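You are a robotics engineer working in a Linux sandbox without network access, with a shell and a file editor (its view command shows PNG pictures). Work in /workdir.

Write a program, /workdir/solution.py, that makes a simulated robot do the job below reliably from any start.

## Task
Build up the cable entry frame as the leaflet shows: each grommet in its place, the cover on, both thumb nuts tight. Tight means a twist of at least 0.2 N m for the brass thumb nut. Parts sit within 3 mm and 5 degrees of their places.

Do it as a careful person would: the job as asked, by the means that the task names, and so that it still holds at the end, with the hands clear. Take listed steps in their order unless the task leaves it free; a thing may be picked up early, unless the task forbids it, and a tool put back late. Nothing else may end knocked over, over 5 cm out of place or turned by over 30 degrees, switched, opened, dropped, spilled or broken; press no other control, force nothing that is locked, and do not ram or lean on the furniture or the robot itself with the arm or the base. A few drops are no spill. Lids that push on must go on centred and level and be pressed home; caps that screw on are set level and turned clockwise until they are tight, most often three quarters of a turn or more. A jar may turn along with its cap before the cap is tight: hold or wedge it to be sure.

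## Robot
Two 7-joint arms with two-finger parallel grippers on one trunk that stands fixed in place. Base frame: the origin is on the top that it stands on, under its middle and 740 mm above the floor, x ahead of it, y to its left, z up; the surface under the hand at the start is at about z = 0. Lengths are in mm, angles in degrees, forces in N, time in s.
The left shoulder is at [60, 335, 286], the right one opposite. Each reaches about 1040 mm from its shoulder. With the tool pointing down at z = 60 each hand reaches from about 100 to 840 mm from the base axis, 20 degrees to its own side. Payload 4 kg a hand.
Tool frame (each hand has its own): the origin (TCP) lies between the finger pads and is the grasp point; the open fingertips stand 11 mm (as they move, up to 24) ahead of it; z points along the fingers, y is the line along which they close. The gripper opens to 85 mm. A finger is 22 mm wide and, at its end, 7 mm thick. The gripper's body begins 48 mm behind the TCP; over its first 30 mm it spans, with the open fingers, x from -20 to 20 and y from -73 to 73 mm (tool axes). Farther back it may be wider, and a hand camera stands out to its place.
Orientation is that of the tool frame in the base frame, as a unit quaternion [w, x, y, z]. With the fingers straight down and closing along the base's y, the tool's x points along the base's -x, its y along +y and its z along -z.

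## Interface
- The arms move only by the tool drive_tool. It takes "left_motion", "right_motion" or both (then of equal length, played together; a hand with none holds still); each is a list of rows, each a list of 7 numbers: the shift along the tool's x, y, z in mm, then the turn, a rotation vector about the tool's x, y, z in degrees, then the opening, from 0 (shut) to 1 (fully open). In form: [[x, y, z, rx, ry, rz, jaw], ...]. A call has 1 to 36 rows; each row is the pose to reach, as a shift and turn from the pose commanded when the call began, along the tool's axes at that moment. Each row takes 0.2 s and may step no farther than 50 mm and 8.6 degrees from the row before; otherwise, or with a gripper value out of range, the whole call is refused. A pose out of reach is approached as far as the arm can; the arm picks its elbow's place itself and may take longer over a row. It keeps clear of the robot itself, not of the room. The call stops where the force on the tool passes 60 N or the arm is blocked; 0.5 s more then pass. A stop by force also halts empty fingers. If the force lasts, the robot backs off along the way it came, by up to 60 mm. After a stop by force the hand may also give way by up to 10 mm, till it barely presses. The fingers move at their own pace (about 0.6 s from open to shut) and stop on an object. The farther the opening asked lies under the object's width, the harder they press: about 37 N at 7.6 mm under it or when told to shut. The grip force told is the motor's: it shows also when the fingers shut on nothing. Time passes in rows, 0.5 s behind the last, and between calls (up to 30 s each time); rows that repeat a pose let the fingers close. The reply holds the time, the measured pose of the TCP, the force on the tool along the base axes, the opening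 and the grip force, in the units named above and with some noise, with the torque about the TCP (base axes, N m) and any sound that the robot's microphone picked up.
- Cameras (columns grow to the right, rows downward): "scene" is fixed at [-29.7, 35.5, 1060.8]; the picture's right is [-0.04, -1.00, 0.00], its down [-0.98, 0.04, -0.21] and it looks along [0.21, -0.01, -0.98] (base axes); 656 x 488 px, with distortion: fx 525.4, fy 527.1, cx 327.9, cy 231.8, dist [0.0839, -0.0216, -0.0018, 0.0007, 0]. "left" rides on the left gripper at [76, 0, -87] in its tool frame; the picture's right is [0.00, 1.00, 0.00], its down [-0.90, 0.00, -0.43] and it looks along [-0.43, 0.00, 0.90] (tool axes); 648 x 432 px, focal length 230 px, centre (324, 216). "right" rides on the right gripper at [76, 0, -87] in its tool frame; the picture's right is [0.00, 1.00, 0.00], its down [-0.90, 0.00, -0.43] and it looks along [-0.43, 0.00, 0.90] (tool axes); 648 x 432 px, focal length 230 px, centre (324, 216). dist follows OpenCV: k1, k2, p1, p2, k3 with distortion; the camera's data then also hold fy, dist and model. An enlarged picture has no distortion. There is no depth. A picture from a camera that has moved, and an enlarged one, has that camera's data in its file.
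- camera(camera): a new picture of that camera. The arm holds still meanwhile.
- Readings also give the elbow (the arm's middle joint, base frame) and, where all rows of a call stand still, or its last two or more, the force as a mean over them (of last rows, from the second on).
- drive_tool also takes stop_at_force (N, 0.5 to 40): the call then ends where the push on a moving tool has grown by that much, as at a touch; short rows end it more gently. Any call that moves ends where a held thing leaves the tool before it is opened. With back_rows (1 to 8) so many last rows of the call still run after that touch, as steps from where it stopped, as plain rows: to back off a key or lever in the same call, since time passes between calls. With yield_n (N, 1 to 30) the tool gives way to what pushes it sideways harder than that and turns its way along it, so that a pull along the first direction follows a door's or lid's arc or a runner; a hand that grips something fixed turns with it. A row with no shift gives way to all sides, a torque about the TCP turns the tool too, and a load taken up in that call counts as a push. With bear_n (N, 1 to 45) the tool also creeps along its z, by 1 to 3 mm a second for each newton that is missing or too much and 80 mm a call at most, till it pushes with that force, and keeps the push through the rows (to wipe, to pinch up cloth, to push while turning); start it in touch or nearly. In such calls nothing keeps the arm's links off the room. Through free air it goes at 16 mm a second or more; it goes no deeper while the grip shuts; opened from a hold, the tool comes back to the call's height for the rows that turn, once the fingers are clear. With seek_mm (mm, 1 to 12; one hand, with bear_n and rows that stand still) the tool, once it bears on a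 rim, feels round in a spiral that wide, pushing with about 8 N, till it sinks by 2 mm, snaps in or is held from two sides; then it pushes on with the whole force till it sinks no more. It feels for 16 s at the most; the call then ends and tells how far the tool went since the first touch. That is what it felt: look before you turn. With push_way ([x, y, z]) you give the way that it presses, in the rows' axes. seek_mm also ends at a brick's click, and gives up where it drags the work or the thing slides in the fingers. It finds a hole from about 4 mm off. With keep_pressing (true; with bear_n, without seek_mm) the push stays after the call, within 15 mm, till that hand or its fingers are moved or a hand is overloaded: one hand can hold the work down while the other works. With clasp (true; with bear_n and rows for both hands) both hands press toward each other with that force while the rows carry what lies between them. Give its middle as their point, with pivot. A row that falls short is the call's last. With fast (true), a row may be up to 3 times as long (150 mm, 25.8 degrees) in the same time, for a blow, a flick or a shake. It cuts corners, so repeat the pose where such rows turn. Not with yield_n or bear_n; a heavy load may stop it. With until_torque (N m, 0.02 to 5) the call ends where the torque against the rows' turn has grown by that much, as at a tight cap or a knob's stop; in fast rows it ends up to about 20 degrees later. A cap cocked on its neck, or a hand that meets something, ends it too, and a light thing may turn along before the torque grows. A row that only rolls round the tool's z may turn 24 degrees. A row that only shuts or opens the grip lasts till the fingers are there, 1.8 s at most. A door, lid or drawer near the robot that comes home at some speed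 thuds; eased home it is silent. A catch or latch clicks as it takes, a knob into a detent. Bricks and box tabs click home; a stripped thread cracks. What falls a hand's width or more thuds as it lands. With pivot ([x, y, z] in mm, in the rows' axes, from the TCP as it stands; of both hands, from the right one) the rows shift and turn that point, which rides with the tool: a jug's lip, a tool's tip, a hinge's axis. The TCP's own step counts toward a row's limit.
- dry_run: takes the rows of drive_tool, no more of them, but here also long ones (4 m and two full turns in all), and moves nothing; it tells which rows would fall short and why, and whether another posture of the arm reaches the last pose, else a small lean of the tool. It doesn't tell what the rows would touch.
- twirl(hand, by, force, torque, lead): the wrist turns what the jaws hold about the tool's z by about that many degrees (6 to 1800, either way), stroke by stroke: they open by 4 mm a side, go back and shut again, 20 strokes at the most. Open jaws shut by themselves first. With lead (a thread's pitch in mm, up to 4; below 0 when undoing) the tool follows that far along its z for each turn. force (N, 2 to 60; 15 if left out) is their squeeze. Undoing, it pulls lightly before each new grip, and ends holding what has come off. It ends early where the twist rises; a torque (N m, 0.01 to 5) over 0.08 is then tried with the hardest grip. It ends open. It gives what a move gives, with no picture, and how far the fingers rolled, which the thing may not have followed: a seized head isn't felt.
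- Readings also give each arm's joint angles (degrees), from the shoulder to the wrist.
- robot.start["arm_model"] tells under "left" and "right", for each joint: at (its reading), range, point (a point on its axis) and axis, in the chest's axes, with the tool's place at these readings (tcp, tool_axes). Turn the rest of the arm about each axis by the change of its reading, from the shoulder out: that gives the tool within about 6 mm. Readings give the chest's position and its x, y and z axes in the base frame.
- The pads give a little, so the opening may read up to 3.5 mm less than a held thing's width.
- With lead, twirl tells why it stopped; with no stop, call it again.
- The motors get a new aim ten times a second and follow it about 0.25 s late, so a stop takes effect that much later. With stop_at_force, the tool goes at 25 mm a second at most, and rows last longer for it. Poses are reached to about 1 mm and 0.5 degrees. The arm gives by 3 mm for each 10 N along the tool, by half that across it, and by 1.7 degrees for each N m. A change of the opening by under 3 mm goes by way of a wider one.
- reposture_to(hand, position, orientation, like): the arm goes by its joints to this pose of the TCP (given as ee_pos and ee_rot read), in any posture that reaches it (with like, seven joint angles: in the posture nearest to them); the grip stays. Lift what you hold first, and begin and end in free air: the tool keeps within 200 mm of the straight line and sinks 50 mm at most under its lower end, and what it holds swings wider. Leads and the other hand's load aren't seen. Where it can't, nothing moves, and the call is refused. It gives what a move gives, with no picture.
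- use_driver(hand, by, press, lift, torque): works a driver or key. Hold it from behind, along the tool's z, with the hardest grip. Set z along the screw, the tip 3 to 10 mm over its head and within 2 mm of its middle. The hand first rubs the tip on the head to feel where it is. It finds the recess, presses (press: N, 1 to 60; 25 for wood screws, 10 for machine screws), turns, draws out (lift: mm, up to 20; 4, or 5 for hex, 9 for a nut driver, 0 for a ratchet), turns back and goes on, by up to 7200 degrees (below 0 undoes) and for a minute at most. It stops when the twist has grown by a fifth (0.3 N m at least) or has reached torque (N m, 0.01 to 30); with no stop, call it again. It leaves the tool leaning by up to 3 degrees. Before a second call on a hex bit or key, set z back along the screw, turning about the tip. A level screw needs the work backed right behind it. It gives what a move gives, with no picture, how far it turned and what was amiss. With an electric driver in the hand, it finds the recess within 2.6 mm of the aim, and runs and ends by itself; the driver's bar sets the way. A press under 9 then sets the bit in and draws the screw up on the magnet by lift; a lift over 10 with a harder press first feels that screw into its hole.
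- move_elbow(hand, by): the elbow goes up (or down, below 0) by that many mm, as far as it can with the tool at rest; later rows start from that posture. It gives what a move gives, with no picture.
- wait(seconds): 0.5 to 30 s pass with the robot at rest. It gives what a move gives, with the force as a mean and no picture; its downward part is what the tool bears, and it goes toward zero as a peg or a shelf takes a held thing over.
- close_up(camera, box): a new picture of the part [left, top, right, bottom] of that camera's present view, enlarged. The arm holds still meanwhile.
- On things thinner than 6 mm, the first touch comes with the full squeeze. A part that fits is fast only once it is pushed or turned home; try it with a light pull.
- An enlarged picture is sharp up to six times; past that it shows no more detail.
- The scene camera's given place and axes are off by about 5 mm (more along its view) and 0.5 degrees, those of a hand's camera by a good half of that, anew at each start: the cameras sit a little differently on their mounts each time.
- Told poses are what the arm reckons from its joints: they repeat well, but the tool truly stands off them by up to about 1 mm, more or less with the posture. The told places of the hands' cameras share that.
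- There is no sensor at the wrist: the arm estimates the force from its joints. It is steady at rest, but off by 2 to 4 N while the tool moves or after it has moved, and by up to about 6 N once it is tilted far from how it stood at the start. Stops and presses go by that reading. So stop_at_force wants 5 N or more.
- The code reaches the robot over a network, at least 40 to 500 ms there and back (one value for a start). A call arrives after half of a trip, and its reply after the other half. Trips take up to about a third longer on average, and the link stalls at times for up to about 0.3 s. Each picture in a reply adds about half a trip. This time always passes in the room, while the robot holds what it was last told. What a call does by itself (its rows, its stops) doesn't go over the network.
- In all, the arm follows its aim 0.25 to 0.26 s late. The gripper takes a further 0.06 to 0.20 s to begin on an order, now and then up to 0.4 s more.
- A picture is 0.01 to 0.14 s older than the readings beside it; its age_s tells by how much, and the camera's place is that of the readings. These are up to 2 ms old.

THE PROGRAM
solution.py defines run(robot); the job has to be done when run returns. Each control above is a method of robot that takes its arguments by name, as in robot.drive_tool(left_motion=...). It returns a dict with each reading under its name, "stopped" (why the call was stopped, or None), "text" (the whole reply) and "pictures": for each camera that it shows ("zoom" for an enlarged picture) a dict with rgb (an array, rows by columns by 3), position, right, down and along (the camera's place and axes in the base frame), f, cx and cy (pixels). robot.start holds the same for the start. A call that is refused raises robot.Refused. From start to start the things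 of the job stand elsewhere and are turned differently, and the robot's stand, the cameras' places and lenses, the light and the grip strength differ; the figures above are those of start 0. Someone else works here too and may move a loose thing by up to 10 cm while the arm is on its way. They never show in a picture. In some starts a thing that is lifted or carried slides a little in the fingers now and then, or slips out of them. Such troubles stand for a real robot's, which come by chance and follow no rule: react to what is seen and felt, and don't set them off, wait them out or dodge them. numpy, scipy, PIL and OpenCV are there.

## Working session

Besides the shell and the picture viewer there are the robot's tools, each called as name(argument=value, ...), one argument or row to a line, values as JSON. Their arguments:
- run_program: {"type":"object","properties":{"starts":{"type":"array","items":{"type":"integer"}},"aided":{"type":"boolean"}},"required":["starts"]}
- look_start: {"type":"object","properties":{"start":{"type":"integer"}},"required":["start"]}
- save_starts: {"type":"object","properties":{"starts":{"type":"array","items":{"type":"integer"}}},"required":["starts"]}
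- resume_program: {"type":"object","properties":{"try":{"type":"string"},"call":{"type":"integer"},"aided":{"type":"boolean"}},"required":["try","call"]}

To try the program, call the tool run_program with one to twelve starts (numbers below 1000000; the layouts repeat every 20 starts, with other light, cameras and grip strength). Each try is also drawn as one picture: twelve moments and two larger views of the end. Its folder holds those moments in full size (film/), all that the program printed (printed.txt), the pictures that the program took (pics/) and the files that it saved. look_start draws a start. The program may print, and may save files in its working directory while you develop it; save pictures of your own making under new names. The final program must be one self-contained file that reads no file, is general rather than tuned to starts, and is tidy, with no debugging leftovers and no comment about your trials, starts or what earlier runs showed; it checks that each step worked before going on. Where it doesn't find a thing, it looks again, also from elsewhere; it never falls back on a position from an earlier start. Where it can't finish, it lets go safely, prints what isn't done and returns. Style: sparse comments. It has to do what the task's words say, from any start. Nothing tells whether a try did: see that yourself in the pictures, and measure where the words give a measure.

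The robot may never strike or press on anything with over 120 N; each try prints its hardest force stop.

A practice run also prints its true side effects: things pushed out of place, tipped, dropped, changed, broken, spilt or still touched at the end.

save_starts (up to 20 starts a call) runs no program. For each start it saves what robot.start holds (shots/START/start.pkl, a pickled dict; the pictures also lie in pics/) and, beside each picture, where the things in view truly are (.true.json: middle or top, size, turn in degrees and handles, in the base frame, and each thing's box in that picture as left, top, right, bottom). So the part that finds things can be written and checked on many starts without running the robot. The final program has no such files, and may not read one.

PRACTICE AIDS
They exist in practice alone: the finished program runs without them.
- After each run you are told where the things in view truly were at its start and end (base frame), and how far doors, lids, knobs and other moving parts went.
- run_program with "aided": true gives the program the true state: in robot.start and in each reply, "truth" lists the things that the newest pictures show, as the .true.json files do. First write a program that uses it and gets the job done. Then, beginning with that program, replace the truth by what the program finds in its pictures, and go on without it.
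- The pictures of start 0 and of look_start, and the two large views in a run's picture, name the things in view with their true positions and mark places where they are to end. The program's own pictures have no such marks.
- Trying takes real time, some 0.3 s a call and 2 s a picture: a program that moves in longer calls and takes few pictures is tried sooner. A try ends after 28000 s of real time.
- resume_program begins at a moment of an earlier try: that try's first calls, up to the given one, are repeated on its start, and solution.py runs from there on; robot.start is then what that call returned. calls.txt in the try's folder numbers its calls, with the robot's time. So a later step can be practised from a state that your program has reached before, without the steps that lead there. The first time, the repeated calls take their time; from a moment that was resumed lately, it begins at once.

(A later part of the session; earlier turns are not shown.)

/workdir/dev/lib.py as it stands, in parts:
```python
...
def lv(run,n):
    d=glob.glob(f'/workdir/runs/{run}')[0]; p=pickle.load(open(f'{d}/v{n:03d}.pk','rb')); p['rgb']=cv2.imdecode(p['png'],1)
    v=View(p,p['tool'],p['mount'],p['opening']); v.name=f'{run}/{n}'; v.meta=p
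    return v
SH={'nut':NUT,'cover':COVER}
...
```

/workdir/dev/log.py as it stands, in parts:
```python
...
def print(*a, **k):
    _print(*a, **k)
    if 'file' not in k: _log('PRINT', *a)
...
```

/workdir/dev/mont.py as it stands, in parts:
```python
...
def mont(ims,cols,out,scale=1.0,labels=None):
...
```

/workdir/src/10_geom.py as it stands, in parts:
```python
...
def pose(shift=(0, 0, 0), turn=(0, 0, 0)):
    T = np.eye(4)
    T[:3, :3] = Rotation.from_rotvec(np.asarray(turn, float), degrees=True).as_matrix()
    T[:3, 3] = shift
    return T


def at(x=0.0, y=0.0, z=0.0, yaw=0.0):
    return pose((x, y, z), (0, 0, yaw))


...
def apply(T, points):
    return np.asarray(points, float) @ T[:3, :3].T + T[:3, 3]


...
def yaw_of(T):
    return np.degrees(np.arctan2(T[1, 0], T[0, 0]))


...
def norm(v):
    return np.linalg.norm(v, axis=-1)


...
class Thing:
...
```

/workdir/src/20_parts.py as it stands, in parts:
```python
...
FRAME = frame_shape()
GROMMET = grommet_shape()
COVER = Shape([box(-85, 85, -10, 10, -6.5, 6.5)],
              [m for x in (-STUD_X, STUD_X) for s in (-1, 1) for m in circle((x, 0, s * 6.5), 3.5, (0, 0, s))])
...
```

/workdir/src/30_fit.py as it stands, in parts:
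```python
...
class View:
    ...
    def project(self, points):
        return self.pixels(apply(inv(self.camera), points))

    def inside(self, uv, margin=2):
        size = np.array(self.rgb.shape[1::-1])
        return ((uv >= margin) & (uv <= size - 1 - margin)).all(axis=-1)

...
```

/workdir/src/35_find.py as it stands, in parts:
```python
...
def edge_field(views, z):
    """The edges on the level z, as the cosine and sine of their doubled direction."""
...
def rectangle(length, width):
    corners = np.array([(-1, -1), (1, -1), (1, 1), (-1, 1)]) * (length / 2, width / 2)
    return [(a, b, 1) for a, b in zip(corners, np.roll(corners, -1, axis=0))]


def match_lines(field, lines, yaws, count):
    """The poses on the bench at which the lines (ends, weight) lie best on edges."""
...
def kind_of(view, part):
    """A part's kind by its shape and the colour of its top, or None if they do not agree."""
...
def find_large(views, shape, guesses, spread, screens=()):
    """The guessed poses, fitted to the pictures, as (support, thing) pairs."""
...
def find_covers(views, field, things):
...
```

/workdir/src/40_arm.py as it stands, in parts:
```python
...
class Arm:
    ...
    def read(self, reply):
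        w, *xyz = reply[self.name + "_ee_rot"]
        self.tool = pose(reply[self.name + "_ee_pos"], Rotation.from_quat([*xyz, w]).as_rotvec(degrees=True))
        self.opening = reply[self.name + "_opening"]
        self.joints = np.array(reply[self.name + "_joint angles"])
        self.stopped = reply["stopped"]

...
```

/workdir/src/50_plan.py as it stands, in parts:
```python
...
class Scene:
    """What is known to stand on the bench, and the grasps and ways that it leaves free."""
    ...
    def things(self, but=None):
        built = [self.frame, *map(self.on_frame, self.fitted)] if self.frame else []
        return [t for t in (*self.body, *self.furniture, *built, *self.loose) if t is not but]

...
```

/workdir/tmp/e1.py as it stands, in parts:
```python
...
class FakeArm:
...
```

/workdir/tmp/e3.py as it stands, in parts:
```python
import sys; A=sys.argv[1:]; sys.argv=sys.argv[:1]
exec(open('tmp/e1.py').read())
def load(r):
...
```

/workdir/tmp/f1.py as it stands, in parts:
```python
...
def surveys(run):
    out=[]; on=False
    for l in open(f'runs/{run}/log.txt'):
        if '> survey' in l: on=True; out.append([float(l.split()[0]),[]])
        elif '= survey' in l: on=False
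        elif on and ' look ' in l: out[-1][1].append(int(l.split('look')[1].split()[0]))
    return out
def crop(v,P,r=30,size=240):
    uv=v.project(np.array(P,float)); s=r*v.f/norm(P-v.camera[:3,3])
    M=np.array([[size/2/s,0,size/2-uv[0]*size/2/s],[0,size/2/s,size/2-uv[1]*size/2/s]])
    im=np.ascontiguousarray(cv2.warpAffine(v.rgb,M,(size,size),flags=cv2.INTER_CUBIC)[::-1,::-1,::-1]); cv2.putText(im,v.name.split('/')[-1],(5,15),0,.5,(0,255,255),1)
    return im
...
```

```bash
cd /workdir && for a in "013_start24 686 702" "013_start25 382 398" "013_start34 922 947" "013_start36 1247 1266" "013_start38 782 797"; do echo == $a; W=210 tmp/L $a a | grep -v "look\|in_hand"; done
```

```text
== 013_start24 686 702
 687.2 76 = follow right 36 [[310.1 165.1 152.7] h20.3 [0. 0.2]] err[-0.1 0. 0.4] F[ 0.1 -0.5 0.1] o25.6 q7 98.5 
 687.2 77 = measure_load [-0.1 0. 21.5] lean [-0.5 0.1]
 688.5 77 = follow right 2 [[310.1 165.2 140.1] h20.3 [ 0.3 -0.3]] err[-0.3 -0.1 0.5] F[ 1.1 -0.3 0.8] o25.6 q7 97.6 
 689.5 77 = follow right 2 [[310.2 165.1 130.3] h19.8 [-0.1 -0.5]] err[-0.2 -0.2 -0.3] F[-0.2 -1. 0.7] o25.6 q7 96.6 
 690.6 77 = follow right 2 [[310.9 164.8 125.9] h20.2 [-0.1 -0.7]] err[ 0.5 -0.5 2.9] F[-0.1 -4. 5.7] o25.6 q7 96.3 
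 698.4 77 = follow right 33 [[310. 164.6 123.8] h130.3 [-0. -1.]] err[-1.4 -0. -0.2] F[-3. -4.9 7.2] o25.2 q7 -125.1 
 699.4 77 = follow right 2 [[310. 164.6 123.8] h130.3 [ 0.1 -1. ]] err[ 0. 0. -4.] F[-2. -2.3 -1.2] o25.2 q7 -125.0 
 699.4 77 = start_thread False
 700.7 77 = follow right 2 [[311. 169. 150.5] h130.3 [-0.1 -1.2]] err[1. 4.4 7.9] F[-0.7 -0.5 1. ] o15.9 q7 -125.2 FAILED stopped in row 2 (right hand): the held thing left the tool; the commanded pose is now t
 700.7 77 PRINT Looking again: the right hand stopped: stopped in row 2 (right hand): the held thing left the tool; the commanded pose is now the measured one
 700.7 77 > clear_hand ()
 700.7 77 > release (65.00)
 701.8 77 = follow right 2 [[311.2 168.7 149.5] h130.3 [-0.1 -1.2]] err[ 0.2 -0.3 -1. ] F[-0.5 -1.1 1.3] o25.2 q7 -125.2 
== 013_start25 382 398
 383.4 37 = follow left 26 [[309.5 16.4 153. ] h-120.0 [-0.4 0.2]] err[-0.6 -0.1 0.4] F[ 0.2 1.8 -0.7] o25.5 q7 -110.8 
 383.4 37 = measure_load [-0.8 -0.1 21.4] lean [ 0.6 -0.1]
 384.8 37 = follow left 2 [[309.7 17.2 140. ] h-119.5 [-0. 0.4]] err[-0.1 0.2 0.4] F[0.2 0.5 0.2] o25.5 q7 -111.7 
 385.7 37 = follow left 2 [[310. 17.1 130.1] h-119.9 [-0.2 0.8]] err[ 0.2 0.1 -0.5] F[-0.6 1.7 -0.2] o25.5 q7 -111.6 
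 386.8 37 = follow left 2 [[309.9 16.6 125.7] h-119.9 [-0.2 0.8]] err[ 0.1 -0.4 2.7] F[-0.5 1.4 5.4] o25.5 q7 -111.6 
 394.6 37 = follow left 33 [[308.8 16.4 124.8] h-9.9 [-0.2 0.7]] err[-0.2 -0.1 1. ] F[-1.4 2.4 11. ] o25.2 q7 93.0 
 395.5 37 = follow left 2 [[308.9 16.4 124.9] h-9.9 [-0.2 0.7]] err[ 0.1 0. -3.9] F[ 0.6 -0.1 -2.6] o25.2 q7 92.4 
 395.5 37 = start_thread False
 396.9 37 = follow left 2 [[309.1 16.5 143.7] h-9.9 [-0.3 0.6]] err[0.2 0.1 1.1] F[-0.1 0.3 -0.2] o16.0 q7 94.0 FAILED stopped in row 2 (left hand): the held thing left the tool; the commanded pose is now the m
 396.9 37 PRINT Looking again: the left hand stopped: stopped in row 2 (left hand): the held thing left the tool; the commanded pose is now the measured one
 396.9 37 > clear_hand ()
 396.9 37 > release (65.00)
 398.0 37 = follow left 2 [[309.1 16.5 143.7] h-9.9 [-0.3 0.6]] err[0. 0. 0.] F[0.5 0.3 0.1] o24.9 q7 94.0 
== 013_start34 922 947
 923.8 82 = follow left 35 [[ 259.8 -185.5 152.8] h-139.6 [0.4 0.4]] err[-0.1 0.2 0.2] F[ 1. 0.6 -0.4] o25.1 q7 -70.0 
 923.8 82 = measure_load [ 1.5 -0. 19.9] lean [-1.2 0.3]
 925.6 82 = follow left 2 [[ 258.5 -185.7 138.1] h-139.6 [ 0.3 -1.1]] err[-0.1 -0.1 -0.3] F[-0.3 0.2 0.7] o25.1 q7 -68.5 
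 926.9 82 = follow left 2 [[ 258.2 -185.3 129.5] h-139.8 [ 0.3 -1.1]] err[-0.4 0.3 0.1] F[0.6 1.1 0.7] o25.1 q7 -67.9 
 928.1 82 = follow left 2 [[ 259.3 -185.6 129.1] h-139.6 [ 0.4 -1.6]] err[ 0.7 0. -0.3] F[0.5 1.3 0.5] o25.1 q7 -67.5 
 929.3 82 = follow left 2 [[ 257.9 -185.8 130.1] h-139.8 [ 0.4 -1. ]] err[-0.7 -0.2 0.7] F[0.7 1.1 0.3] o25.1 q7 -68.1 
 930.6 82 = follow left 2 [[ 258.6 -185.8 129.3] h-139.1 [ 0.3 -1.1]] err[ 0. -0.2 -0.1] F[ 0.5 1.1 -0.1] o25.1 q7 -68.5 
 931.8 82 = follow left 2 [[ 258.5 -185.9 129.3] h-139.8 [ 0.3 -1.1]] err[-0.1 -0.3 -0.1] F[0.9 0.9 0.2] o25.1 q7 -68.0 
 933.1 82 = follow left 2 [[ 258.9 -185.3 126. ] h-139.7 [ 0.4 -1.2]] err[0.3 0.3 4.2] F[1.8 0.1 6.3] o25.1 q7 -67.6 
 941.3 82 = follow left 33 [[ 260.6 -185.4 125. ] h-29.4 [ 0.1 -1.2]] err[ 0. -0.1 0.9] F[-0.3 2.7 8.7] o25.1 q7 155.5 
 942.5 82 = follow left 2 [[ 260.6 -185.4 125. ] h-29.4 [ 0.1 -1.2]] err[ 0. 0. -4.] F[0.8 0.9 2.7] o25.1 q7 155.5 
 942.5 82 = start_thread False
 943.8 82 = follow left 2 [[ 259.4 -185. 128.3] h-29.5 [ 0.3 -0.9]] err[ -1.2 0.4 -13.1] F[ 3.4 -5.3 -18.1] o25.1 q7 155.4 FAILED 
 943.8 82 PRINT Looking again: the left hand stopped: it fell short of its goal
 943.8 82 > clear_hand ()
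 943.8 82 > put_down ()
 943.8 82 = measure_load [-0.2 -0. 23.8] lean [-1.2 0.4]
 946.2 82 = follow left 13 [[ 264.3 -186. 163.1] h-28.4 [-0.4 -1.6]] err[-83.1 -45.8 106.8] F[ 1. 0.7 -0.6] o16.1 q7 154.7 FAILED stopped in row 3 (left hand): the held thing left the tool; the commanded pose i
 946.2 82 PRINT Looking again: the left hand stopped: stopped in row 3 (left hand): the held thing left the tool; the commanded pose is now the measured one
 946.2 82 > clear_hand ()
 946.2 82 > release (65.00)
== 013_start36 1247 1266
1248.6 105 = follow left 25 [[208.8 63.1 152.8] h-129.9 [-0.3 -0. ]] err[-0.9 -0.6 0.2] F[-1. -0.7 0.1] o25.1 q7 -55.3 
1248.6 105 = measure_load [ 0.4 -0. 21.4] lean [ 0.6 -0.3]
1250.1 106 = follow left 2 [[209.6 63.5 139.8] h-129.9 [-0.4 0.5]] err[ 0.1 -0.3 -0.2] F[ 0. -0.9 -0.6] o25.1 q7 -54.5 
1251.1 106 = follow left 2 [[209.4 63.1 135.2] h-129.6 [-0.1 0.4]] err[-0.1 -0.7 4.2] F[-2.1 -0.6 12.2] o25.1 q7 -54.1 
1252.1 106 = follow left 2 [[209.8 62.9 132.9] h-130.1 [-0.2 0.6]] err[ 0.3 -0.9 1.9] F[-3.5 -0.2 17.7] o25.1 q7 -53.6 
1253.2 106 = follow left 2 [[209.6 63.2 132.1] h-130.2 [-0.1 0.6]] err[ 0.1 -0.6 1.1] F[-3.7 -2.2 18.7] o25.1 q7 -53.3 
1254.2 106 = follow left 2 [[210. 63.4 131.1] h-129.8 [-0.3 -0. ]] err[ 0.5 -0.4 0.1] F[-3.7 -3. 17.6] o24.8 q7 -53.0 
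1255.2 106 = follow left 2 [[210. 63.4 130.7] h-129.9 [-0.3 0.7]] err[ 0.5 -0.4 -0.3] F[-2.4 -5.3 17.6] o24.8 q7 -53.4 
1256.3 106 = follow left 2 [[209.7 63.6 129.9] h-129.8 [-0.6 0.4]] err[ 0.2 -0.2 6.5] F[-0.9 -1.1 1.3] o24.8 q7 -53.2 FAILED stopped in row 2 (left hand): the force on the tool changed by as much as was asked; 
1257.3 106 = follow left 2 [[209.8 63.6 142.7] h-129.8 [-0.6 0.4]] err[ 0.1 0. -0.3] F[ 0.1 0.2 -1. ] o24.8 q7 -54.8 
1258.9 106 = follow left 4 [[209.8 63.6 152.9] h-129.8 [0.1 0.6]] err[ 0.3 -0.2 -0.1] F[-1.6 -0.4 -2.2] o24.8 q7 -56.1 
1258.9 106 = measure_load [-0.5 -0. 15.2] lean [ 0.3 -0.4]
1258.9 106 = insert False
1258.9 106 > put_down ()
1258.9 106 = measure_load [-0.4 -0. 15.1] lean [ 0.3 -0.4]
1265.5 107 = follow left 25 [[ 348.3 -189.3 152.7] h97.0 [-0.6 0.3]] err[-8.3 14.4 98.7] F[-0.1 -0.7 -0.9] o19.2 q7 43.3 FAILED stopped in row 7 (left hand): the held thing left the tool; the commanded pose is 
1265.5 107 PRINT Looking again: the left hand stopped: stopped in row 7 (left hand): the held thing left the tool; the commanded pose is now the measured one
1265.5 107 > clear_hand ()
1265.5 107 > release (65.00)
== 013_start38 782 797
 782.4 99 = follow left 7 [[224.5 -39.8 73.8] h89.8 [0.6 0.6]] err[-1. 0.3 0.1] F[ 1.8 -2.1 -0.8] o39.2 q7 11.6 
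 782.4 99 recognise (0.93, < [225.6 -40.2 7.4] yaw0.1 z[0.01, -0.01, 1.0] s1.00>)
 782.4 100 = plan (0.29, <grasp left [[225.5 -39.9 28.8] h90.0 [-0.3 0.8]] w25 j39 direct=True>)
 782.4 100 > take (<grasp left [[225.5 -39.9 28.8] h90.0 [-0.3 0.8]] w25 j39 direct=True>, <nut [225.6 -40.2 7.4] yaw0.1 z[0.01, -0.01, 1.0] s1.00>)
 784.8 100 = follow left 2 [[225.1 -39.9 64.1] h89.8 [-0.1 0.7]] err[-0.4 0. 0.3] F[ 2.4 -1.4 -0.6] o39.2 q7 10.3 
 787.2 100 = follow left 2 [[226. -39.9 28.9] h89.8 [-0.2 0.8]] err[0.5 0. 0.1] F[ 0.9 -2.2 -0.6] o39.2 q7 8.8 
 788.6 100 = follow left 2 [[226.1 -40. 29. ] h89.8 [-0.2 0.8]] err[ 0.4 -0.1 0.1] F[ 1.3 -1.4 -0.8] o25.6 q7 8.8 
 790.2 100 = follow left 4 [[225.5 -39.9 73.9] h89.8 [-0.2 0.8]] err[-0.4 0.1 -0. ] F[ 0.7 -2.5 -2.2] o25.6 q7 10.6 
 790.2 100 > insert (<nut [-75. 0. 99.] yaw0.0 z[0.0, 0.0, 1.0] s1.00>)
 796.1 100 = follow left 26 [[290. 2.2 153.3] h-154.9 [0.3 0.2]] err[-19.9 -12.9 0.3] F[ 0.5 -2.6 -1.7] o16.0 q7 -74.6 FAILED stopped in row 7 (left hand): the held thing left the tool; the commanded pose is no
 796.1 100 PRINT Looking again: the left hand stopped: stopped in row 7 (left hand): the held thing left the tool; the commanded pose is now the measured one
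 796.1 100 > clear_hand ()
 796.1 100 > release (65.00)
```

```bash
cd /workdir && W=190 tmp/L 017_start41 734 1800 | grep -v "over_seat\|park\|release\|clear_hand\|recognise" | head -60; grep -n "<cover" runs/017_start46/log.txt | tail -3 | cut -c1-150; python - <<'E'
exec(open('tmp/f1.py').read().split("if __name__")[0])
print([s for s in surveys('017_start41') if s[0]>730]); print([s for s in surveys('017_start46') if s[0]>590][:2])
E
```

```text
 734.1 177 INJECT transit <cover [ 219.8 -127.8 129.7] yaw90.3 z[-0.0, -0.0, 1.0] s1.00>
 736.9 177 PRINT Looking again: injected slip
 739.7 177 > survey ()
 754.3 200 = survey < [ 309. -109.7 -0.2] yaw-89.9 z[0.0, -0.0, 1.0] s1.00>
 754.3 200 = choose (<cover [ 241.7 -127.7 10.2] yaw90.3 z[0.0, 1.0, 0.01] s1.00>, <cover [ 0. 0. 85.] yaw0.0 z[0.0, 0.0, 1.0] s1.00>)
 783.9 202 = look_again <cover [ 242.2 -127.9 10.6] yaw90.2 z[-0.01, 1.0, -0.0] s1.00>
 783.9 203 > take (<grasp left [[ 242.3 -127.7 32.4] h90.2 [0.2 0.5]] w13 j22 direct=False>, <cover [ 242.2 -127.9 10.6] yaw90.2 z[-0.01, 1.0, -0.0] s1.00>)
 792.1 203 > put_down ()
 792.1 203 = measure_load [ 0.1 0.1 21.9] lean [ -0. -57.3]
 797.1 204 = follow left 2 [[ 243. -127.9 33. ] h90.2 [0.2 0.5]] err[ 0. -0.5 3. ] F[1.3, 0.6, 0.9] Tz0.14 o12.9 g26.4 q[48, 49, -32, 96, 34, 44, -7] FAILED stopped in row 2 (left hand): the
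 799.7 205 = choose (<cover [ 242.8 -128.1 11.1] yaw90.2 z[0.02, 1.0, -0.01] s1.00>, <cover [ 0. 0. 85.] yaw0.0 z[0.0, 0.0, 1.0] s1.00>)
 803.7 207 = look_again <cover [ 243.1 -128.2 10.9] yaw90.1 z[-0.01, 1.0, -0.0] s1.00>
 803.7 208 > take (<grasp left [[ 243.2 -128. 35.2] h90.1 [0.3 0.6]] w13 j22 direct=False>, <cover [ 243.1 -128.2 10.9] yaw90.1 z[-0.01, 1.0, -0.0] s1.00>)
 812.2 208 > put_down ()
 812.2 208 = measure_load [-0.2 0.1 24.9] lean [ -0. -57.3]
 819.6 210 = choose (<cover [ 243. -128.7 10. ] yaw90.2 z[0.0, 1.0, -0.01] s1.00>, <cover [ 0. 0. 85.] yaw0.0 z[0.0, 0.0, 1.0] s1.00>)
 823.8 213 = look_again <cover [ 242.8 -129. 10.8] yaw90.1 z[-0.01, 1.0, -0.0] s1.00>
 823.8 213 > take (<grasp left [[ 243. -128.8 35.2] h90.1 [0.3 0.4]] w13 j22 direct=False>, <cover [ 242.8 -129. 10.8] yaw90.1 z[-0.01, 1.0, -0.0] s1.00>)
 832.1 213 > put_down ()
 832.1 214 = measure_load [-0.3 0. 25.1] lean [ -0. -57.3]
 837.0 214 = follow left 2 [[ 242.6 -129.6 35.7] h90.1 [0.5 0.6]] err[ 0.3 -0.4 3.2] F[-0.2, 1.0, 0.7] Tz0.18 o12.9 g24.2 q[48, 49, -32, 96, 34, 45, -6] FAILED stopped in row 2 (left hand): 
 839.6 215 = choose (<cover [ 242.4 -129.6 10.6] yaw90.1 z[0.01, 1.0, 0.0] s1.00>, <cover [ 0. 0. 85.] yaw0.0 z[0.0, 0.0, 1.0] s1.00>)
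 843.0 217 = look_again <cover [ 242.2 -130.1 10.7] yaw90.0 z[-0.01, 1.0, -0.0] s1.00>
 843.0 218 > take (<grasp left [[ 242.2 -129.9 32.5] h90.0 [0.1 0.5]] w13 j22 direct=False>, <cover [ 242.2 -130.1 10.7] yaw90.0 z[-0.01, 1.0, -0.0] s1.00>)
 851.4 218 > put_down ()
 851.4 218 = measure_load [ 0.7 0.1 22.5] lean [ -0. -57.3]
 859.3 220 = choose (<cover [ 242.2 -131.4 10. ] yaw90.0 z[0.0, 1.0, -0.0] s1.00>, <cover [ 0. 0. 85.] yaw0.0 z[0.0, 0.0, 1.0] s1.00>)
 862.8 221 = look_again <cover [ 242. -131.4 11. ] yaw90.0 z[-0.01, 1.0, -0.0] s1.00>
 862.8 222 > take (<grasp left [[ 242.1 -131.2 32.8] h90.0 [0.2 0.4]] w13 j22 direct=False>, <cover [ 242. -131.4 11. ] yaw90.0 z[-0.01, 1.0, -0.0] s1.00>)
 871.1 222 > put_down ()
 871.1 222 = measure_load [-0. -0. 20.7] lean [ 0.1 -57.3]
 875.9 223 = follow left 2 [[ 241.9 -131. 32.9] h90.0 [0.2 0.4]] err[0. 0.1 3.2] F[0.5, 0.4, 1.3] Tz0.05 o12.9 g24.1 q[50, 49, -30, 95, 33, 44, -5] FAILED stopped in row 2 (left hand): the f
 878.4 224 = choose (<cover [ 241.8 -131.1 12.2] yaw89.9 z[0.04, 1.0, -0.0] s1.00>, <cover [ 0. 0. 85.] yaw0.0 z[0.0, 0.0, 1.0] s1.00>)
 881.4 225 = look_again <cover [ 241.7 -131.2 11. ] yaw89.9 z[-0.01, 1.0, -0.0] s1.00>
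 881.4 226 > take (<grasp left [[ 241.7 -131. 32.8] h89.9 [0.1 0.4]] w13 j22 direct=False>, <cover [ 241.7 -131.2 11. ] yaw89.9 z[-0.01, 1.0, -0.0] s1.00>)
 889.7 226 > put_down ()
 889.7 226 = measure_load [ 0. 0.1 23.3] lean [ -0. -57.3]
 897.4 227 = choose (<cover [ 241.5 -131.6 10.5] yaw89.9 z[0.01, 1.0, -0.0] s1.00>, <cover [ 0. 0. 85.] yaw0.0 z[0.0, 0.0, 1.0] s1.00>)
 900.6 229 = look_again <cover [ 241.4 -131.7 10.7] yaw89.9 z[-0.01, 1.0, -0.0] s1.00>
 900.6 230 > take (<grasp left [[ 241.5 -131.4 32.6] h89.9 [0. 0.5]] w13 j22 direct=False>, <cover [ 241.4 -131.7 10.7] yaw89.9 z[-0.01, 1.0, -0.0] s1.00>)
 908.7 230 > put_down ()
 908.7 230 = measure_load [-0.1 0.1 21.6] lean [ -0. -57.3]
 913.7 231 = follow left 2 [[ 241.3 -131.2 32.7] h89.9 [-0. 0.2]] err[-0.3 0.3 2.9] F[-1.0, 0.7, 2.0] Tz0.14 o12.9 g24.0 q[51, 49, -29, 95, 31, 44, -4] FAILED stopped in row 2 (left hand): t
 916.5 231 = choose (<cover [ 241.2 -131.2 11.1] yaw89.9 z[0.02, 1.0, -0.0] s1.00>, <cover [ 0. 0. 85.] yaw0.0 z[0.0, 0.0, 1.0] s1.00>)
 919.4 233 = look_again <cover [ 241.3 -131.4 11.1] yaw89.9 z[-0.01, 1.0, -0.0] s1.00>
 919.4 234 > take (<grasp left [[ 241.4 -131.2 32.9] h89.9 [0.1 0.4]] w13 j22 direct=False>, <cover [ 241.3 -131.4 11.1] yaw89.9 z[-0.01, 1.0, -0.0] s1.00>)
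 927.6 234 > put_down ()
 927.6 234 = measure_load [ 0.4 0.1 22. ] lean [ -0. -57.3]
 932.4 234 = follow left 2 [[ 241.6 -131.4 33. ] h90.0 [0.2 0.5]] err[-0.1 -0.7 3. ] F[0.6, 1.7, 2.5] Tz0.11 o12.9 g24.3 q[51, 48, -28, 96, 31, 43, -4] FAILED stopped in row 2 (left hand): t
 935.1 235 = choose (<cover [ 241.5 -131.9 11. ] yaw90.0 z[0.02, 1.0, -0.01] s1.00>, <cover [ 0. 0. 85.] yaw0.0 z[0.0, 0.0, 1.0] s1.00>)
 938.3 237 = look_again <cover [ 241.5 -132.5 10.9] yaw89.9 z[-0.01, 1.0, -0.0] s1.00>
 938.3 238 > take (<grasp left [[ 241.5 -132.4 32.7] h89.9 [0. 0.5]] w13 j22 direct=False>, <cover [ 241.5 -132.5 10.9] yaw89.9 z[-0.01, 1.0, -0.0] s1.00>)
 946.6 238 > put_down ()
 946.6 238 = measure_load [-0.5 0. 21. ] lean [ 0.1 -57.3]
 951.5 238 = follow left 2 [[ 241.4 -133. 33. ] h89.8 [0.2 0.8]] err[-0.1 -0.6 3. ] F[0.2, 1.2, 2.3] Tz0.05 o12.9 g24.2 q[51, 48, -28, 96, 30, 43, -3] FAILED stopped in row 2 (left hand): th
 954.2 239 = choose (<cover [ 241.3 -132.8 12. ] yaw89.8 z[0.03, 1.0, 0.0] s1.00>, <cover [ 0. 0. 85.] yaw0.0 z[0.0, 0.0, 1.0] s1.00>)
 957.2 241 = look_again <cover [ 240.9 -132.8 11.1] yaw89.9 z[-0.01, 1.0, -0.01] s1.00>
 957.2 241 > take (<grasp left [[ 241.1 -132.6 32.9] h89.9 [0.3 0.4]] w13 j22 direct=False>, <cover [ 240.9 -132.8 11.1] yaw89.9 z[-0.01, 1.0, -0.01] s1.00>)
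 965.3 241 > put_down ()
 965.3 242 = measure_load [-0.3 0.1 21.2] lean [ -0. -57.3]
907:      <cover [292.8  39.   13.9] yaw91.1 z[0.02, 0.02, 1.0] s1.00>
934:      <cover [293.1  39.2  12.6] yaw91.4 z[0.01, 0.0, 1.0] s1.00>
960:      <cover [292.7  39.4  13.9] yaw91.4 z[-0.0, 0.0, 1.0] s1.00>
[[739.7, [87, 88, 89, 90, 91, 92, 93, 94]], [1307.9, [151, 152, 153, 154, 155, 156, 157, 158]], [1426.5, [161, 162, 163, 164, 165, 166, 167, 168]], [1515.1, [175, 176, 177, 178, 179, 180, 181, 182]], [1627.9, [185, 186, 187, 188, 189, 190, 191, 192]], [1737.0, [195, 196, 197, 198, 199, 200, 201, 202]], [1908.4, [210, 211, 212, 213, 214, 215, 216, 217]]]
[[596.6, [72, 73, 74, 75, 76, 77, 78, 79]], [610.5, [80, 81, 82, 83, 84, 85, 86, 87]]]
```

```bash
cd /workdir && W=170 tmp/L 017_start41 1270 1800 | grep -v "over_seat\|park\|release\|clear_hand\|recognise\|> survey\|= survey" | head -34; python - <<'E'
exec(open('tmp/f1.py').read().split("if __name__")[0])
P=np.array([240,-138,10.])
ims=[]
for n in (148,149,150,151,152,153,154,155,156,157,158,159,171,172,173,174):
    v=lv('017_start41',n)
    if v.inside(v.project(P),10): ims.append(crop(v,P,110,300))
ims=ims[:7]
P=np.array([292,40,14.])
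for n in range(72,80):
    v=lv('017_start46',n)
    if v.inside(v.project(P),10): ims.append(crop(v,P,130,300))
mont(ims[:8],4,'tmp/a.png')
E
```

```text
1273.6 303 = choose (<cover [ 239. -139. 10.3] yaw89.4 z[0.0, 1.0, -0.0] s1.00>, <cover [ 0. 0. 85.] yaw0.0 z[0.0, 0.0, 1.0] s1.00>)
1276.4 304 = look_again <cover [ 239.4 -139.3 10.9] yaw89.4 z[-0.01, 1.0, -0.0] s1.00>
1276.4 305 > take (<grasp left [[ 239.5 -139.1 32.7] h89.4 [0.2 0.4]] w13 j22 direct=False>, <cover [ 239.4 -139.3 10.9] yaw89.4 z[-0.01, 1.0, -0.0] s1.00>)
1284.6 305 > put_down ()
1284.6 305 = measure_load [ 0.4 0.1 22.1] lean [ -0.3 -57.3]
1289.9 306 = follow left 2 [[ 240. -139.1 32.2] h89.0 [0.2 0.5]] err[ 0.7 -0.3 2.8] F[-0.8, 0.1, 3.7] Tz0.04 o13.1 g24.3 q[55, 48, -22, 94, 24, 42, 3] FAILED stopped in r
1292.5 306 = choose (<cover [ 239.8 -139.7 10.1] yaw89.4 z[0.0, 1.0, -0.0] s1.00>, <cover [ 0. 0. 85.] yaw0.0 z[0.0, 0.0, 1.0] s1.00>)
1295.4 308 = look_again <cover [ 240. -139.8 10.7] yaw89.1 z[-0.01, 1.0, 0.0] s1.00>
1295.4 309 > take (<grasp left [[ 240. -139.6 32.5] h89.1 [-0. 0.5]] w13 j22 direct=False>, <cover [ 240. -139.8 10.7] yaw89.1 z[-0.01, 1.0, 0.0] s1.00>)
1303.6 309 > put_down ()
1303.6 309 = measure_load [ 2.5 1. 34.2] lean [ -0.3 -57.3]
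1305.2 309 = follow left 10 [[ 239.7 -139.7 77.6] h89.0 [0.2 0.5]] err[84.1 -2.7 -5.9] F[-0.6, 0.3, 1.4] Tz0.13 o3.9 g0.1 q[54, 44, -24, 93, 22, 48, 4] FAILED stopped in 
1305.2 309 PRINT Looking again: the left hand stopped: stopped in row 1 (left hand): the held thing left the tool; the commanded pose is now the measured one
1323.9 338 > search_frame ()
1361.0 484 = find_strays (){'cover': 1}
1393.7 576 = find_strays (){'cover': 1}
1393.7 576 PRINT Looking again: nothing is seen of: cover
1442.2 597 = choose (<cover [ 238.5 -138.8 10.2] yaw88.9 z[0.0, 1.0, 0.0] s1.00>, <cover [ 0. 0. 85.] yaw0.0 z[0.0, 0.0, 1.0] s1.00>)
1468.5 598 = look_again <cover [ 239. -139. 9.9] yaw89.0 z[-0.0, 1.0, -0.0] s1.00>
1468.5 599 > take (<grasp right [[ 239.1 -139. 31.7] h-91.0 [-0.2 -0.2]] w13 j22 direct=False>, <cover [ 239. -139. 9.9] yaw89.0 z[-0.0, 1.0, -0.0] s1.00>)
1476.5 599 > put_down ()
1476.5 599 = measure_load [-0.1 -0. 22.2] lean [ 0.1 57.3]
1481.2 600 = follow right 2 [[ 238.8 -138.4 32.3] h-91.5 [-0.2 -0.5]] err[0.2 0.3 3.1] F[-0.5, -0.5, 1.7] Tz0.07 o12.9 g23.8 q[76, 34, 39, 141, -62, 24, 106] FAILED stopp
1483.7 600 = choose (<cover [ 238.7 -138.7 10.1] yaw88.6 z[-0.01, 1.0, 0.0] s1.00>, <cover [ 0. 0. 85.] yaw0.0 z[0.0, 0.0, 1.0] s1.00>)
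1486.3 601 = look_again <cover [ 238.4 -138.2 10.3] yaw88.6 z[-0.0, 1.0, -0.0] s1.00>
1486.3 602 > take (<grasp right [[ 238.5 -138.2 32.1] h-91.4 [-0.2 -0.1]] w13 j22 direct=False>, <cover [ 238.4 -138.2 10.3] yaw88.6 z[-0.0, 1.0, -0.0] s1.00>)
1494.2 602 > put_down ()
1494.2 602 = measure_load [-0.8 0. 18.2] lean [ 0.1 57.3]
1498.8 603 = follow right 2 [[ 238.7 -138.1 31.7] h-91.3 [ 0.1 -0.1]] err[ 0.6 -0.1 3.1] F[-0.1, -0.6, 3.8] Tz-0.13 o12.9 g24.7 q[74, 34, 37, 141, -62, 22, 107] FAILED st
1501.4 603 = choose (<cover [ 238.7 -138.9 13.5] yaw88.8 z[-0.06, 1.0, -0.0] s1.00>, <cover [ 0. 0. 85.] yaw0.0 z[0.0, 0.0, 1.0] s1.00>)
1504.0 604 = look_again <cover [ 238.7 -138.4 9.9] yaw88.6 z[-0.0, 1.0, 0.0] s1.00>
1504.0 605 > take (<grasp right [[ 238.6 -138.3 31.7] h-91.4 [ 0.2 -0.2]] w13 j27 direct=False>, <cover [ 238.7 -138.4 9.9] yaw88.6 z[-0.0, 1.0, 0.0] s1.00>)
1511.9 605 > put_down ()
1511.9 605 PRINT Looking again: the cover is no longer held
```

View /workdir/tmp/a.png

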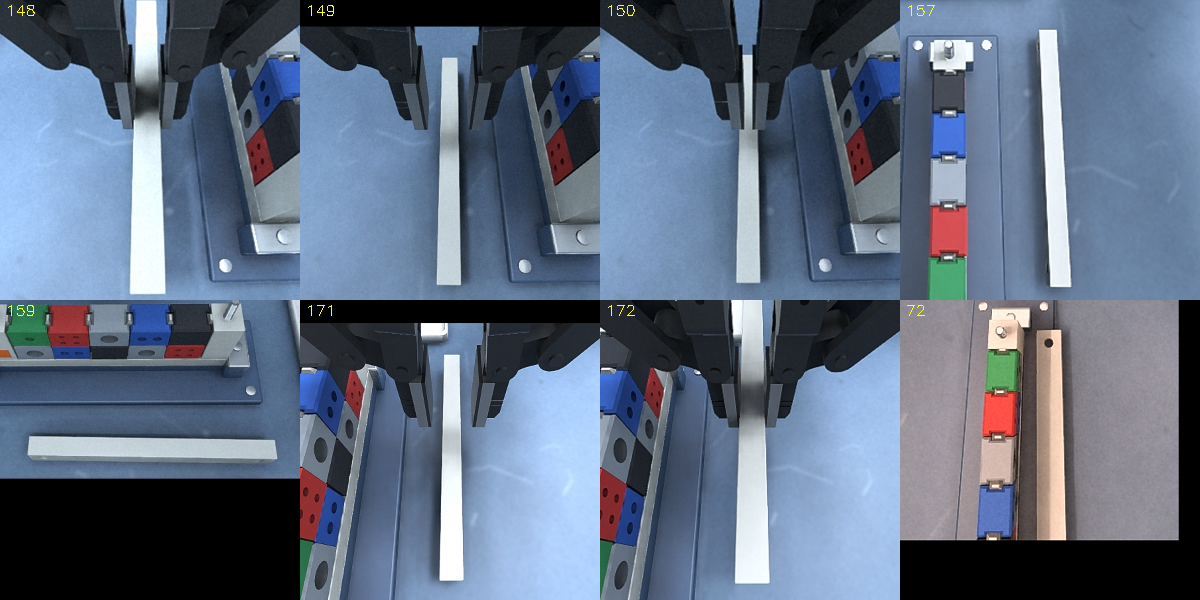

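```bash
cd /workdir && cat > tmp/f2.py <<'E'
exec(open('tmp/f1.py').read().split("if __name__")[0])
exec(open('tmp/e1.py').read().split("if __name__")[0])
run='017_start41'
for t,ns in surveys(run):
    if not 730<t<1800: continue
    views=[lv(run,n) for n in ns]
    sc=Scene([FakeArm(1),FakeArm(-1)]); field=edge_field(views,9)
    sc.frame=Thing(FRAME,views[0].meta['frame']); sc.fitted=[Thing(SH.get(k,GROMMET),p,k) for k,p in views[0].meta['fitted']]
    t0=time.process_time()
    print(t,[(c.place,c.pose[2,:3]) for c in find_covers(views,field,sc.things())],time.process_time()-t0)
    for z,w in((9,20),(9,16),(17,13)):
        G=match_lines(edge_field(views,z),rectangle(170,w),range(0,180,3),25)
        print('   ',z,w,[(k,T[:2,3].tolist()) for k,T in enumerate(G) if norm(T[:2,3]-[240,-135])<25])
    print('   ',[T[:2,3].astype(int).tolist() for T in G[:10]])
E
python tmp/f2.py
```

```text
739.7 [(array([ 241.65, -127.7 ,   10.15]), array([0.  , 1.  , 0.01]))] 3.0786482259999994
    9 20 [(0, [244.0, -126.0])]
    9 16 [(0, [240.0, -132.0])]
    17 13 [(0, [242.0, -128.0])]
    [[242, -128], [682, -528], [182, 568], [118, 568], [556, -74], [182, 536], [118, 538], [622, -72], [52, 568], [246, -342]]
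1307.9 [] 3.2397324869999977
    9 20 [(0, [240.0, -136.0]), (11, [264.0, -136.0])]
    9 16 [(0, [238.0, -136.0])]
    17 13 [(0, [238.0, -138.0])]
    [[238, -138], [690, -530], [540, -74], [118, 568], [182, 568], [618, -72], [52, 568], [118, 540], [584, -72], [184, 528]]
1426.5 [(array([ 238.53, -138.84,   10.25]), array([0., 1., 0.]))] 3.3455367819999964
    9 20 [(0, [264.0, -136.0]), (3, [238.0, -138.0])]
    9 16 [(0, [236.0, -140.0])]
    17 13 [(0, [250.0, -134.0])]
    [[250, -134], [630, -96], [612, -94], [316, -134], [316, -110], [576, -90], [248, -344], [384, -344], [588, -522], [326, -254]]
1515.1 [] 3.0517867539999983
    9 20 []
    9 16 [(6, [216.0, -138.0]), (7, [232.0, -134.0])]
    17 13 [(7, [232.0, -132.0])]
    [[644, -98], [628, -96], [610, -94], [662, -100], [316, -134], [572, -90], [554, -88], [232, -132], [248, -344], [582, -520]]
1627.9 [(array([ 216.23, -137.13,    6.43]), array([0.  , 0.04, 1.  ]))] 2.628835238999997
    9 20 [(0, [216.0, -138.0]), (24, [238.0, -134.0])]
    9 16 [(13, [218.0, -138.0]), (20, [236.0, -136.0])]
    17 13 [(17, [234.0, -134.0])]
    [[82, 570], [146, 570], [16, 570], [680, -508], [-48, 570], [592, -68], [538, -72], [564, -70], [200, 574], [304, -104]]
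1737.0 [(array([ 216.39, -136.82,    7.06]), array([ 0.  , -0.01,  1.  ]))] 2.4054989350000113
    9 20 [(0, [216.0, -138.0])]
    9 16 [(14, [216.0, -138.0])]
    17 13 [(23, [234.0, -136.0])]
    [[698, -532], [680, -528], [182, 568], [118, 568], [540, -74], [182, 534], [52, 568], [118, 528], [246, -342], [598, -72]]
```

```bash
cd /workdir && W=170 tmp/L 017_start41 1515 1760 s | grep "cover\|PRINT"; cat > tmp/f3.py <<'E'
exec(open('tmp/f1.py').read().split("if __name__")[0])
exec(open('tmp/e1.py').read().split("if __name__")[0])
run='017_start41'; ims=[]
for t,ns in surveys(run):
    if not 1300<t<1700: continue
    views=[lv(run,n) for n in ns]
    sc=Scene([FakeArm(1),FakeArm(-1)])
    sc.frame=Thing(FRAME,views[0].meta['frame']); sc.fitted=[Thing(SH.get(k,GROMMET),p,k) for k,p in views[0].meta['fitted']]
    T=at(238.5,-138.8,10.2,88.9)@pose(turn=(90,0,0)) if t<1500 else at(216.3,-137,6.5,88)
    for dx in(0,-3,3):
      for s,c in find_large(views,COVER,[at(dx)@T],(3,3,2,2,2,3),sc.things()): print(t,dx,'%.2f'%s,c.place,yaw_of(c.pose),[kind_of(v,c) for v in views])
    for v in views:
        if v.inside(v.project(apply(T,COVER.skin))).mean()>.15: ims.append(crop(v,T[:3,3],110,240))
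mont(ims,5,'tmp/a.png')
E
python tmp/f3.py
```

```text
1562.3 631 = over_seat 0.27 h 21.66 <cover [ 309.9 -110.2 85. ] yaw-90.1 z[0.0, -0.0, 1.0] s1.00>
1562.3 734 = find_strays (){'cover': 1}
1595.0 735 = over_seat 0.28 h 24.58 <cover [ 309.6 -110.1 84.9] yaw-90.1 z[0.0, -0.0, 1.0] s1.00>
1595.0 843 = find_strays (){'cover': 1}
1595.0 843 PRINT Looking again: nothing is seen of: cover
 <cover [ 216.2 -137.1 6.4] yaw97.5 z[0.0, 0.04, 1.0] s1.00>
1671.6 863 = over_seat 0.23 h 21.88 <cover [ 309.5 -110.1 84.8] yaw-90.1 z[0.0, -0.0, 1.0] s1.00>
1671.6 965 = find_strays (){'cover': 1}
1704.2 965 = over_seat 0.29 h 25.04 <cover [ 309.8 -110.2 84.9] yaw-90.1 z[0.0, -0.0, 1.0] s1.00>
1704.2 1072 = find_strays (){'cover': 1}
1704.2 1072 PRINT Looking again: nothing is seen of: cover
 <cover [ 216.4 -136.8 7.1] yaw97.5 z[0.0, -0.01, 1.0] s1.00>
1307.9 0 0.76 [ 238.57 -138.4    10.25] 88.9371000450636 [None, None, None, None, None, None, 'cover', None]
1307.9 -3 1.00 [ 237.06 -138.42    9.63] 88.98796752918302 [None, None, None, None, None, None, 'cover', None]
1307.9 3 0.73 [ 238.53 -138.39   10.36] 88.90195408999878 [None, None, None, None, None, None, 'cover', None]
1426.5 0 0.75 [ 238.67 -138.79   10.45] 88.86700368045415 [None, None, None, None, None, None, 'cover', None]
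1426.5 -3 0.77 [ 238.45 -138.88   10.13] 88.9115301280765 [None, None, None, None, None, None, 'cover', None]
1426.5 3 0.75 [ 238.77 -138.73   10.69] 88.84423042942919 [None, None, None, None, None, None, 'cover', None]
1515.1 0 0.24 [ 216.41 -137.23    6.52] 87.79360235205354 ['cover', None, None, None, None, None, None, None]
1515.1 -3 0.27 [ 213.75 -137.18    6.75] 89.76746526357888 ['cover', None, None, None, None, None, None, None]
1515.1 3 0.27 [ 219.12 -137.11    6.63] 89.66474221302815 ['cover', None, None, None, None, None, None, None]
1627.9 0 0.23 [ 216.3  -136.98    6.51] 87.84521661222811 [None, None, None, None, None, None, 'cover', None]
1627.9 -3 0.26 [ 213.62 -137.16    6.58] 89.89651835492946 [None, None, None, None, None, None, 'cover', None]
1627.9 3 0.26 [ 219.   -136.95    6.73] 89.61641988525365 [None, None, None, None, None, None, 'cover', None]
```

View /workdir/tmp/a.png

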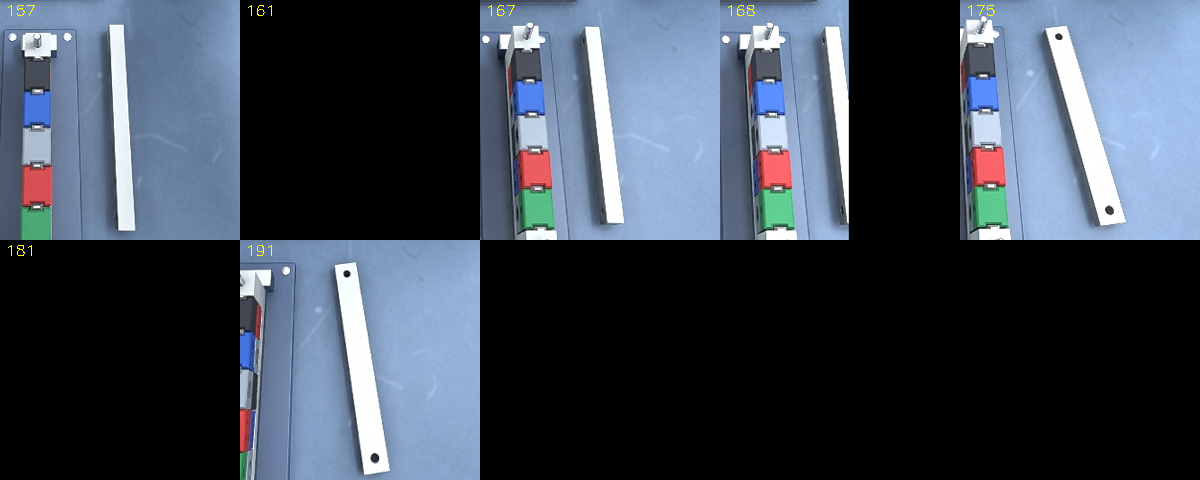

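```bash
cd /workdir && for r in 24 38 41 42 43 46 48 56; do awk -v r=$r '/ look /{n=$4} /INJECT [a-z]/&&!/PRINT/{print r,$0} /= find_strays/{k++; if(k<7||$0!~/\(\)/&&k<9)print r,"view",n,$0}' runs/017_start$r/log.txt | sed 's/  */ /g; s/yaw/y/; s/s1.00//g' | cut -c1-190; done
```

```text
24 123.9 34 INJECT transit <grey [377.2 80.9 116.7] y90.1 z[0.0, -0.0, 1.0] >
24 view 29 171.7 118 = find_strays (){'grey': 1}
24 view 30 210.1 176 = find_strays (){'grey': 1}
24 364.6 182 INJECT side <red [323.8 116.3 115.5] y90.3 z[0.0, 0.01, 1.0] >
38 321.9 45 INJECT side <green [325.5 -7.6 115.3] y90.0 z[0.0, -0.0, 1.0] >
38 467.4 77 INJECT rib <grey [310.4 -73.4 114.9] y-90.1 z[-0.0, -0.0, 1.0] >
38 view 60 517.1 151 = find_strays (){'grey': 1}
38 view 61 556.9 200 = find_strays (){'grey': 1}
38 view 74 679.3 272 = find_strays (){'grey': 1}
38 view 75 712.5 317 = find_strays (){'grey': 1}
38 view 84 789.8 381 = find_strays (){'grey': 1}
38 view 85 835.5 425 = find_strays (){'grey': 1}
41 215.2 72 INJECT side <red [ 323.3 -161.9 114.7] y89.7 z[0.0, 0.0, 1.0] >
41 389.7 107 INJECT transit <blue [ 259.4 -130.3 115.1] y90.0 z[-0.01, 0.0, 1.0] >
41 734.1 177 INJECT transit <cover [ 219.8 -127.8 129.7] y90.3 z[-0.0, -0.0, 1.0] >
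41 view 159 1361.0 484 = find_strays (){'cover': 1}
41 view 160 1393.7 576 = find_strays (){'cover': 1}
41 view 183 1562.3 734 = find_strays (){'cover': 1}
41 view 184 1595.0 843 = find_strays (){'cover': 1}
41 view 193 1671.6 965 = find_strays (){'cover': 1}
41 view 194 1704.2 1072 = find_strays (){'cover': 1}
41 1902.9 1297 INJECT transit <nut [376.1 -65.5 130.4] y69.6 z[0.0, 0.0, 1.0] >
42 208.9 40 INJECT over <grey [309. 63.6 115.3] y-90.1 z[0.0, -0.0, 1.0] >
42 view 35 261.4 130 = find_strays (<grey [309.9 63.2 44. ] y-90.2 z[0.0, 0.0, 1.0] >, <grey [295.3 136.7 70.6] yaw93.0 z[0.15, 0.18, 0.97] >){'grey': 1}
42 355.6 159 INJECT over <black [308.9 37.5 114.6] y89.8 z[0.0, 0.0, 1.0] >
42 view 53 407.2 253 = find_strays (){'black': 1}
42 view 54 446.7 318 = find_strays (<black [297.5 87.3 70.5] y93.5 z[0.16, 0.17, 0.97] >){'black': 1}
42 view 63 528.0 413 = find_strays (){'black': 1}
42 view 64 567.5 474 = find_strays (<black [297.7 87.2 70.2] y93.2 z[0.16, 0.16, 0.97] >){'black': 1}
42 view 73 646.5 572 = find_strays (){'black': 1}
42 view 74 685.8 635 = find_strays (<black [297.5 87.2 70.2] y93.3 z[0.15, 0.17, 0.97] >){'black': 1}
43 101.7 26 INJECT transit <black [398.8 42. 115.4] y90.0 z[-0.0, -0.0, 1.0] >
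43 241.2 51 INJECT wrong <grey [310. -10.5 100.7] y90.2 z[-0.0, -0.0, 1.0] >
43 view 44 283.5 131 = find_strays (<grey [310.9 -10.5 67.4] y-89.9 z[-0.0, 0.0, 1.0] >, <grey [296.5 38.5 71.4] yaw93.3 z[0.15, 0.17, 0.97] >){'grey': 1}
43 510.8 160 INJECT low <cover [310. -10.1 108.7] y-89.7 z[-0.01, 0.0, 1.0] >
43 view 80 552.3 282 = find_strays (<cover [310.1 -10.3 84.7] y-89.9 z[0.0, 0.01, 1.0] >, <cover [295.9 1.2 112. ] yaw88.9 z[-0.03, -0.48, 0.88] >, <cover [296.1 -21. 111.8] yaw91.1 z[0.03, 
43 737.1 285 INJECT wrong <nut [310.5 -60.2 114.9] y100.0 z[0.0, -0.01, 1.0] >
43 view 93 776.8 324 = find_strays (<nut [312.1 -60.3 98.2] y0.4 z[-0.0, 0.02, 1.0] >){'nut': 1}
46 87.9 35 INJECT side <grey [274.4 92.6 114.9] y89.9 z[-0.0, 0.0, 1.0] >
46 218.5 66 INJECT wrong <blue [259.9 38.8 100.2] y89.5 z[0.0, -0.0, 1.0] >
46 view 41 272.5 157 = find_strays (<blue [259.8 40.2 67.1] y-90.1 z[0.0, 0.0, 1.0] >){'blue': 1}
46 591.5 179 INJECT side <cover [290.3 40.3 131.1] y90.0 z[-0.0, -0.0, 1.0] >
48 102.2 32 INJECT side <blue [295.6 65.2 114.6] y90.2 z[-0.0, -0.01, 1.0] >
48 306.8 73 INJECT over <green [308.1 92.3 114.6] y89.8 z[-0.0, -0.0, 1.0] >
48 view 53 351.9 149 = find_strays (<green [309.9 93.3 66.5] y-89.9 z[0.0, 0.0, 1.0] >){'green': 1}
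48 569.5 167 INJECT over <cover [309.6 40.4 130.7] y-89.9 z[0.0, 0.0, 1.0] >
48 view 84 614.5 298 = find_strays (<cover [310.5 41.4 84.1] y-89.9 z[0.0, 0.0, 1.0] >){'cover': 1}
48 658.4 299 INJECT low <nut [310.3 116. 107.7] y60.0 z[-0.0, -0.01, 1.0] >
48 view 95 703.8 343 = find_strays (<nut [309.6 114.6 105.1] y-89.8 z[0.0, -0.0, 1.0] >){'nut': 1}
56 320.3 50 INJECT wrong <green [210.3 15.6 100.2] y89.9 z[0.0, 0.0, 1.0] >
56 view 40 387.1 138 = find_strays (<green [210.8 16.4 67. ] y-89.9 z[0.0, 0.01, 1.0] >){'green': 1}
56 view 73 799.7 222 = find_strays (){'nut': 2}
56 view 74 842.6 249 = find_strays (){'nut': 2}
56 917.6 251 INJECT low <cover [210.1 -9.6 108.3] y90.3 z[0.0, 0.0, 1.0] >
56 view 87 978.5 387 = find_strays (<cover [210.9 -10.4 85.2] y-89.9 z[0.0, 0.0, 1.0] >, <cover [198.6 -5.6 111.1] yaw89.0 z[-0.04, -0.49, 0.87] >){'cover': 1}
56 1033.0 388 INJECT transit <nut [279.5 37.6 132. ] y-160.3 z[-0.0, -0.0, 1.0] >
```

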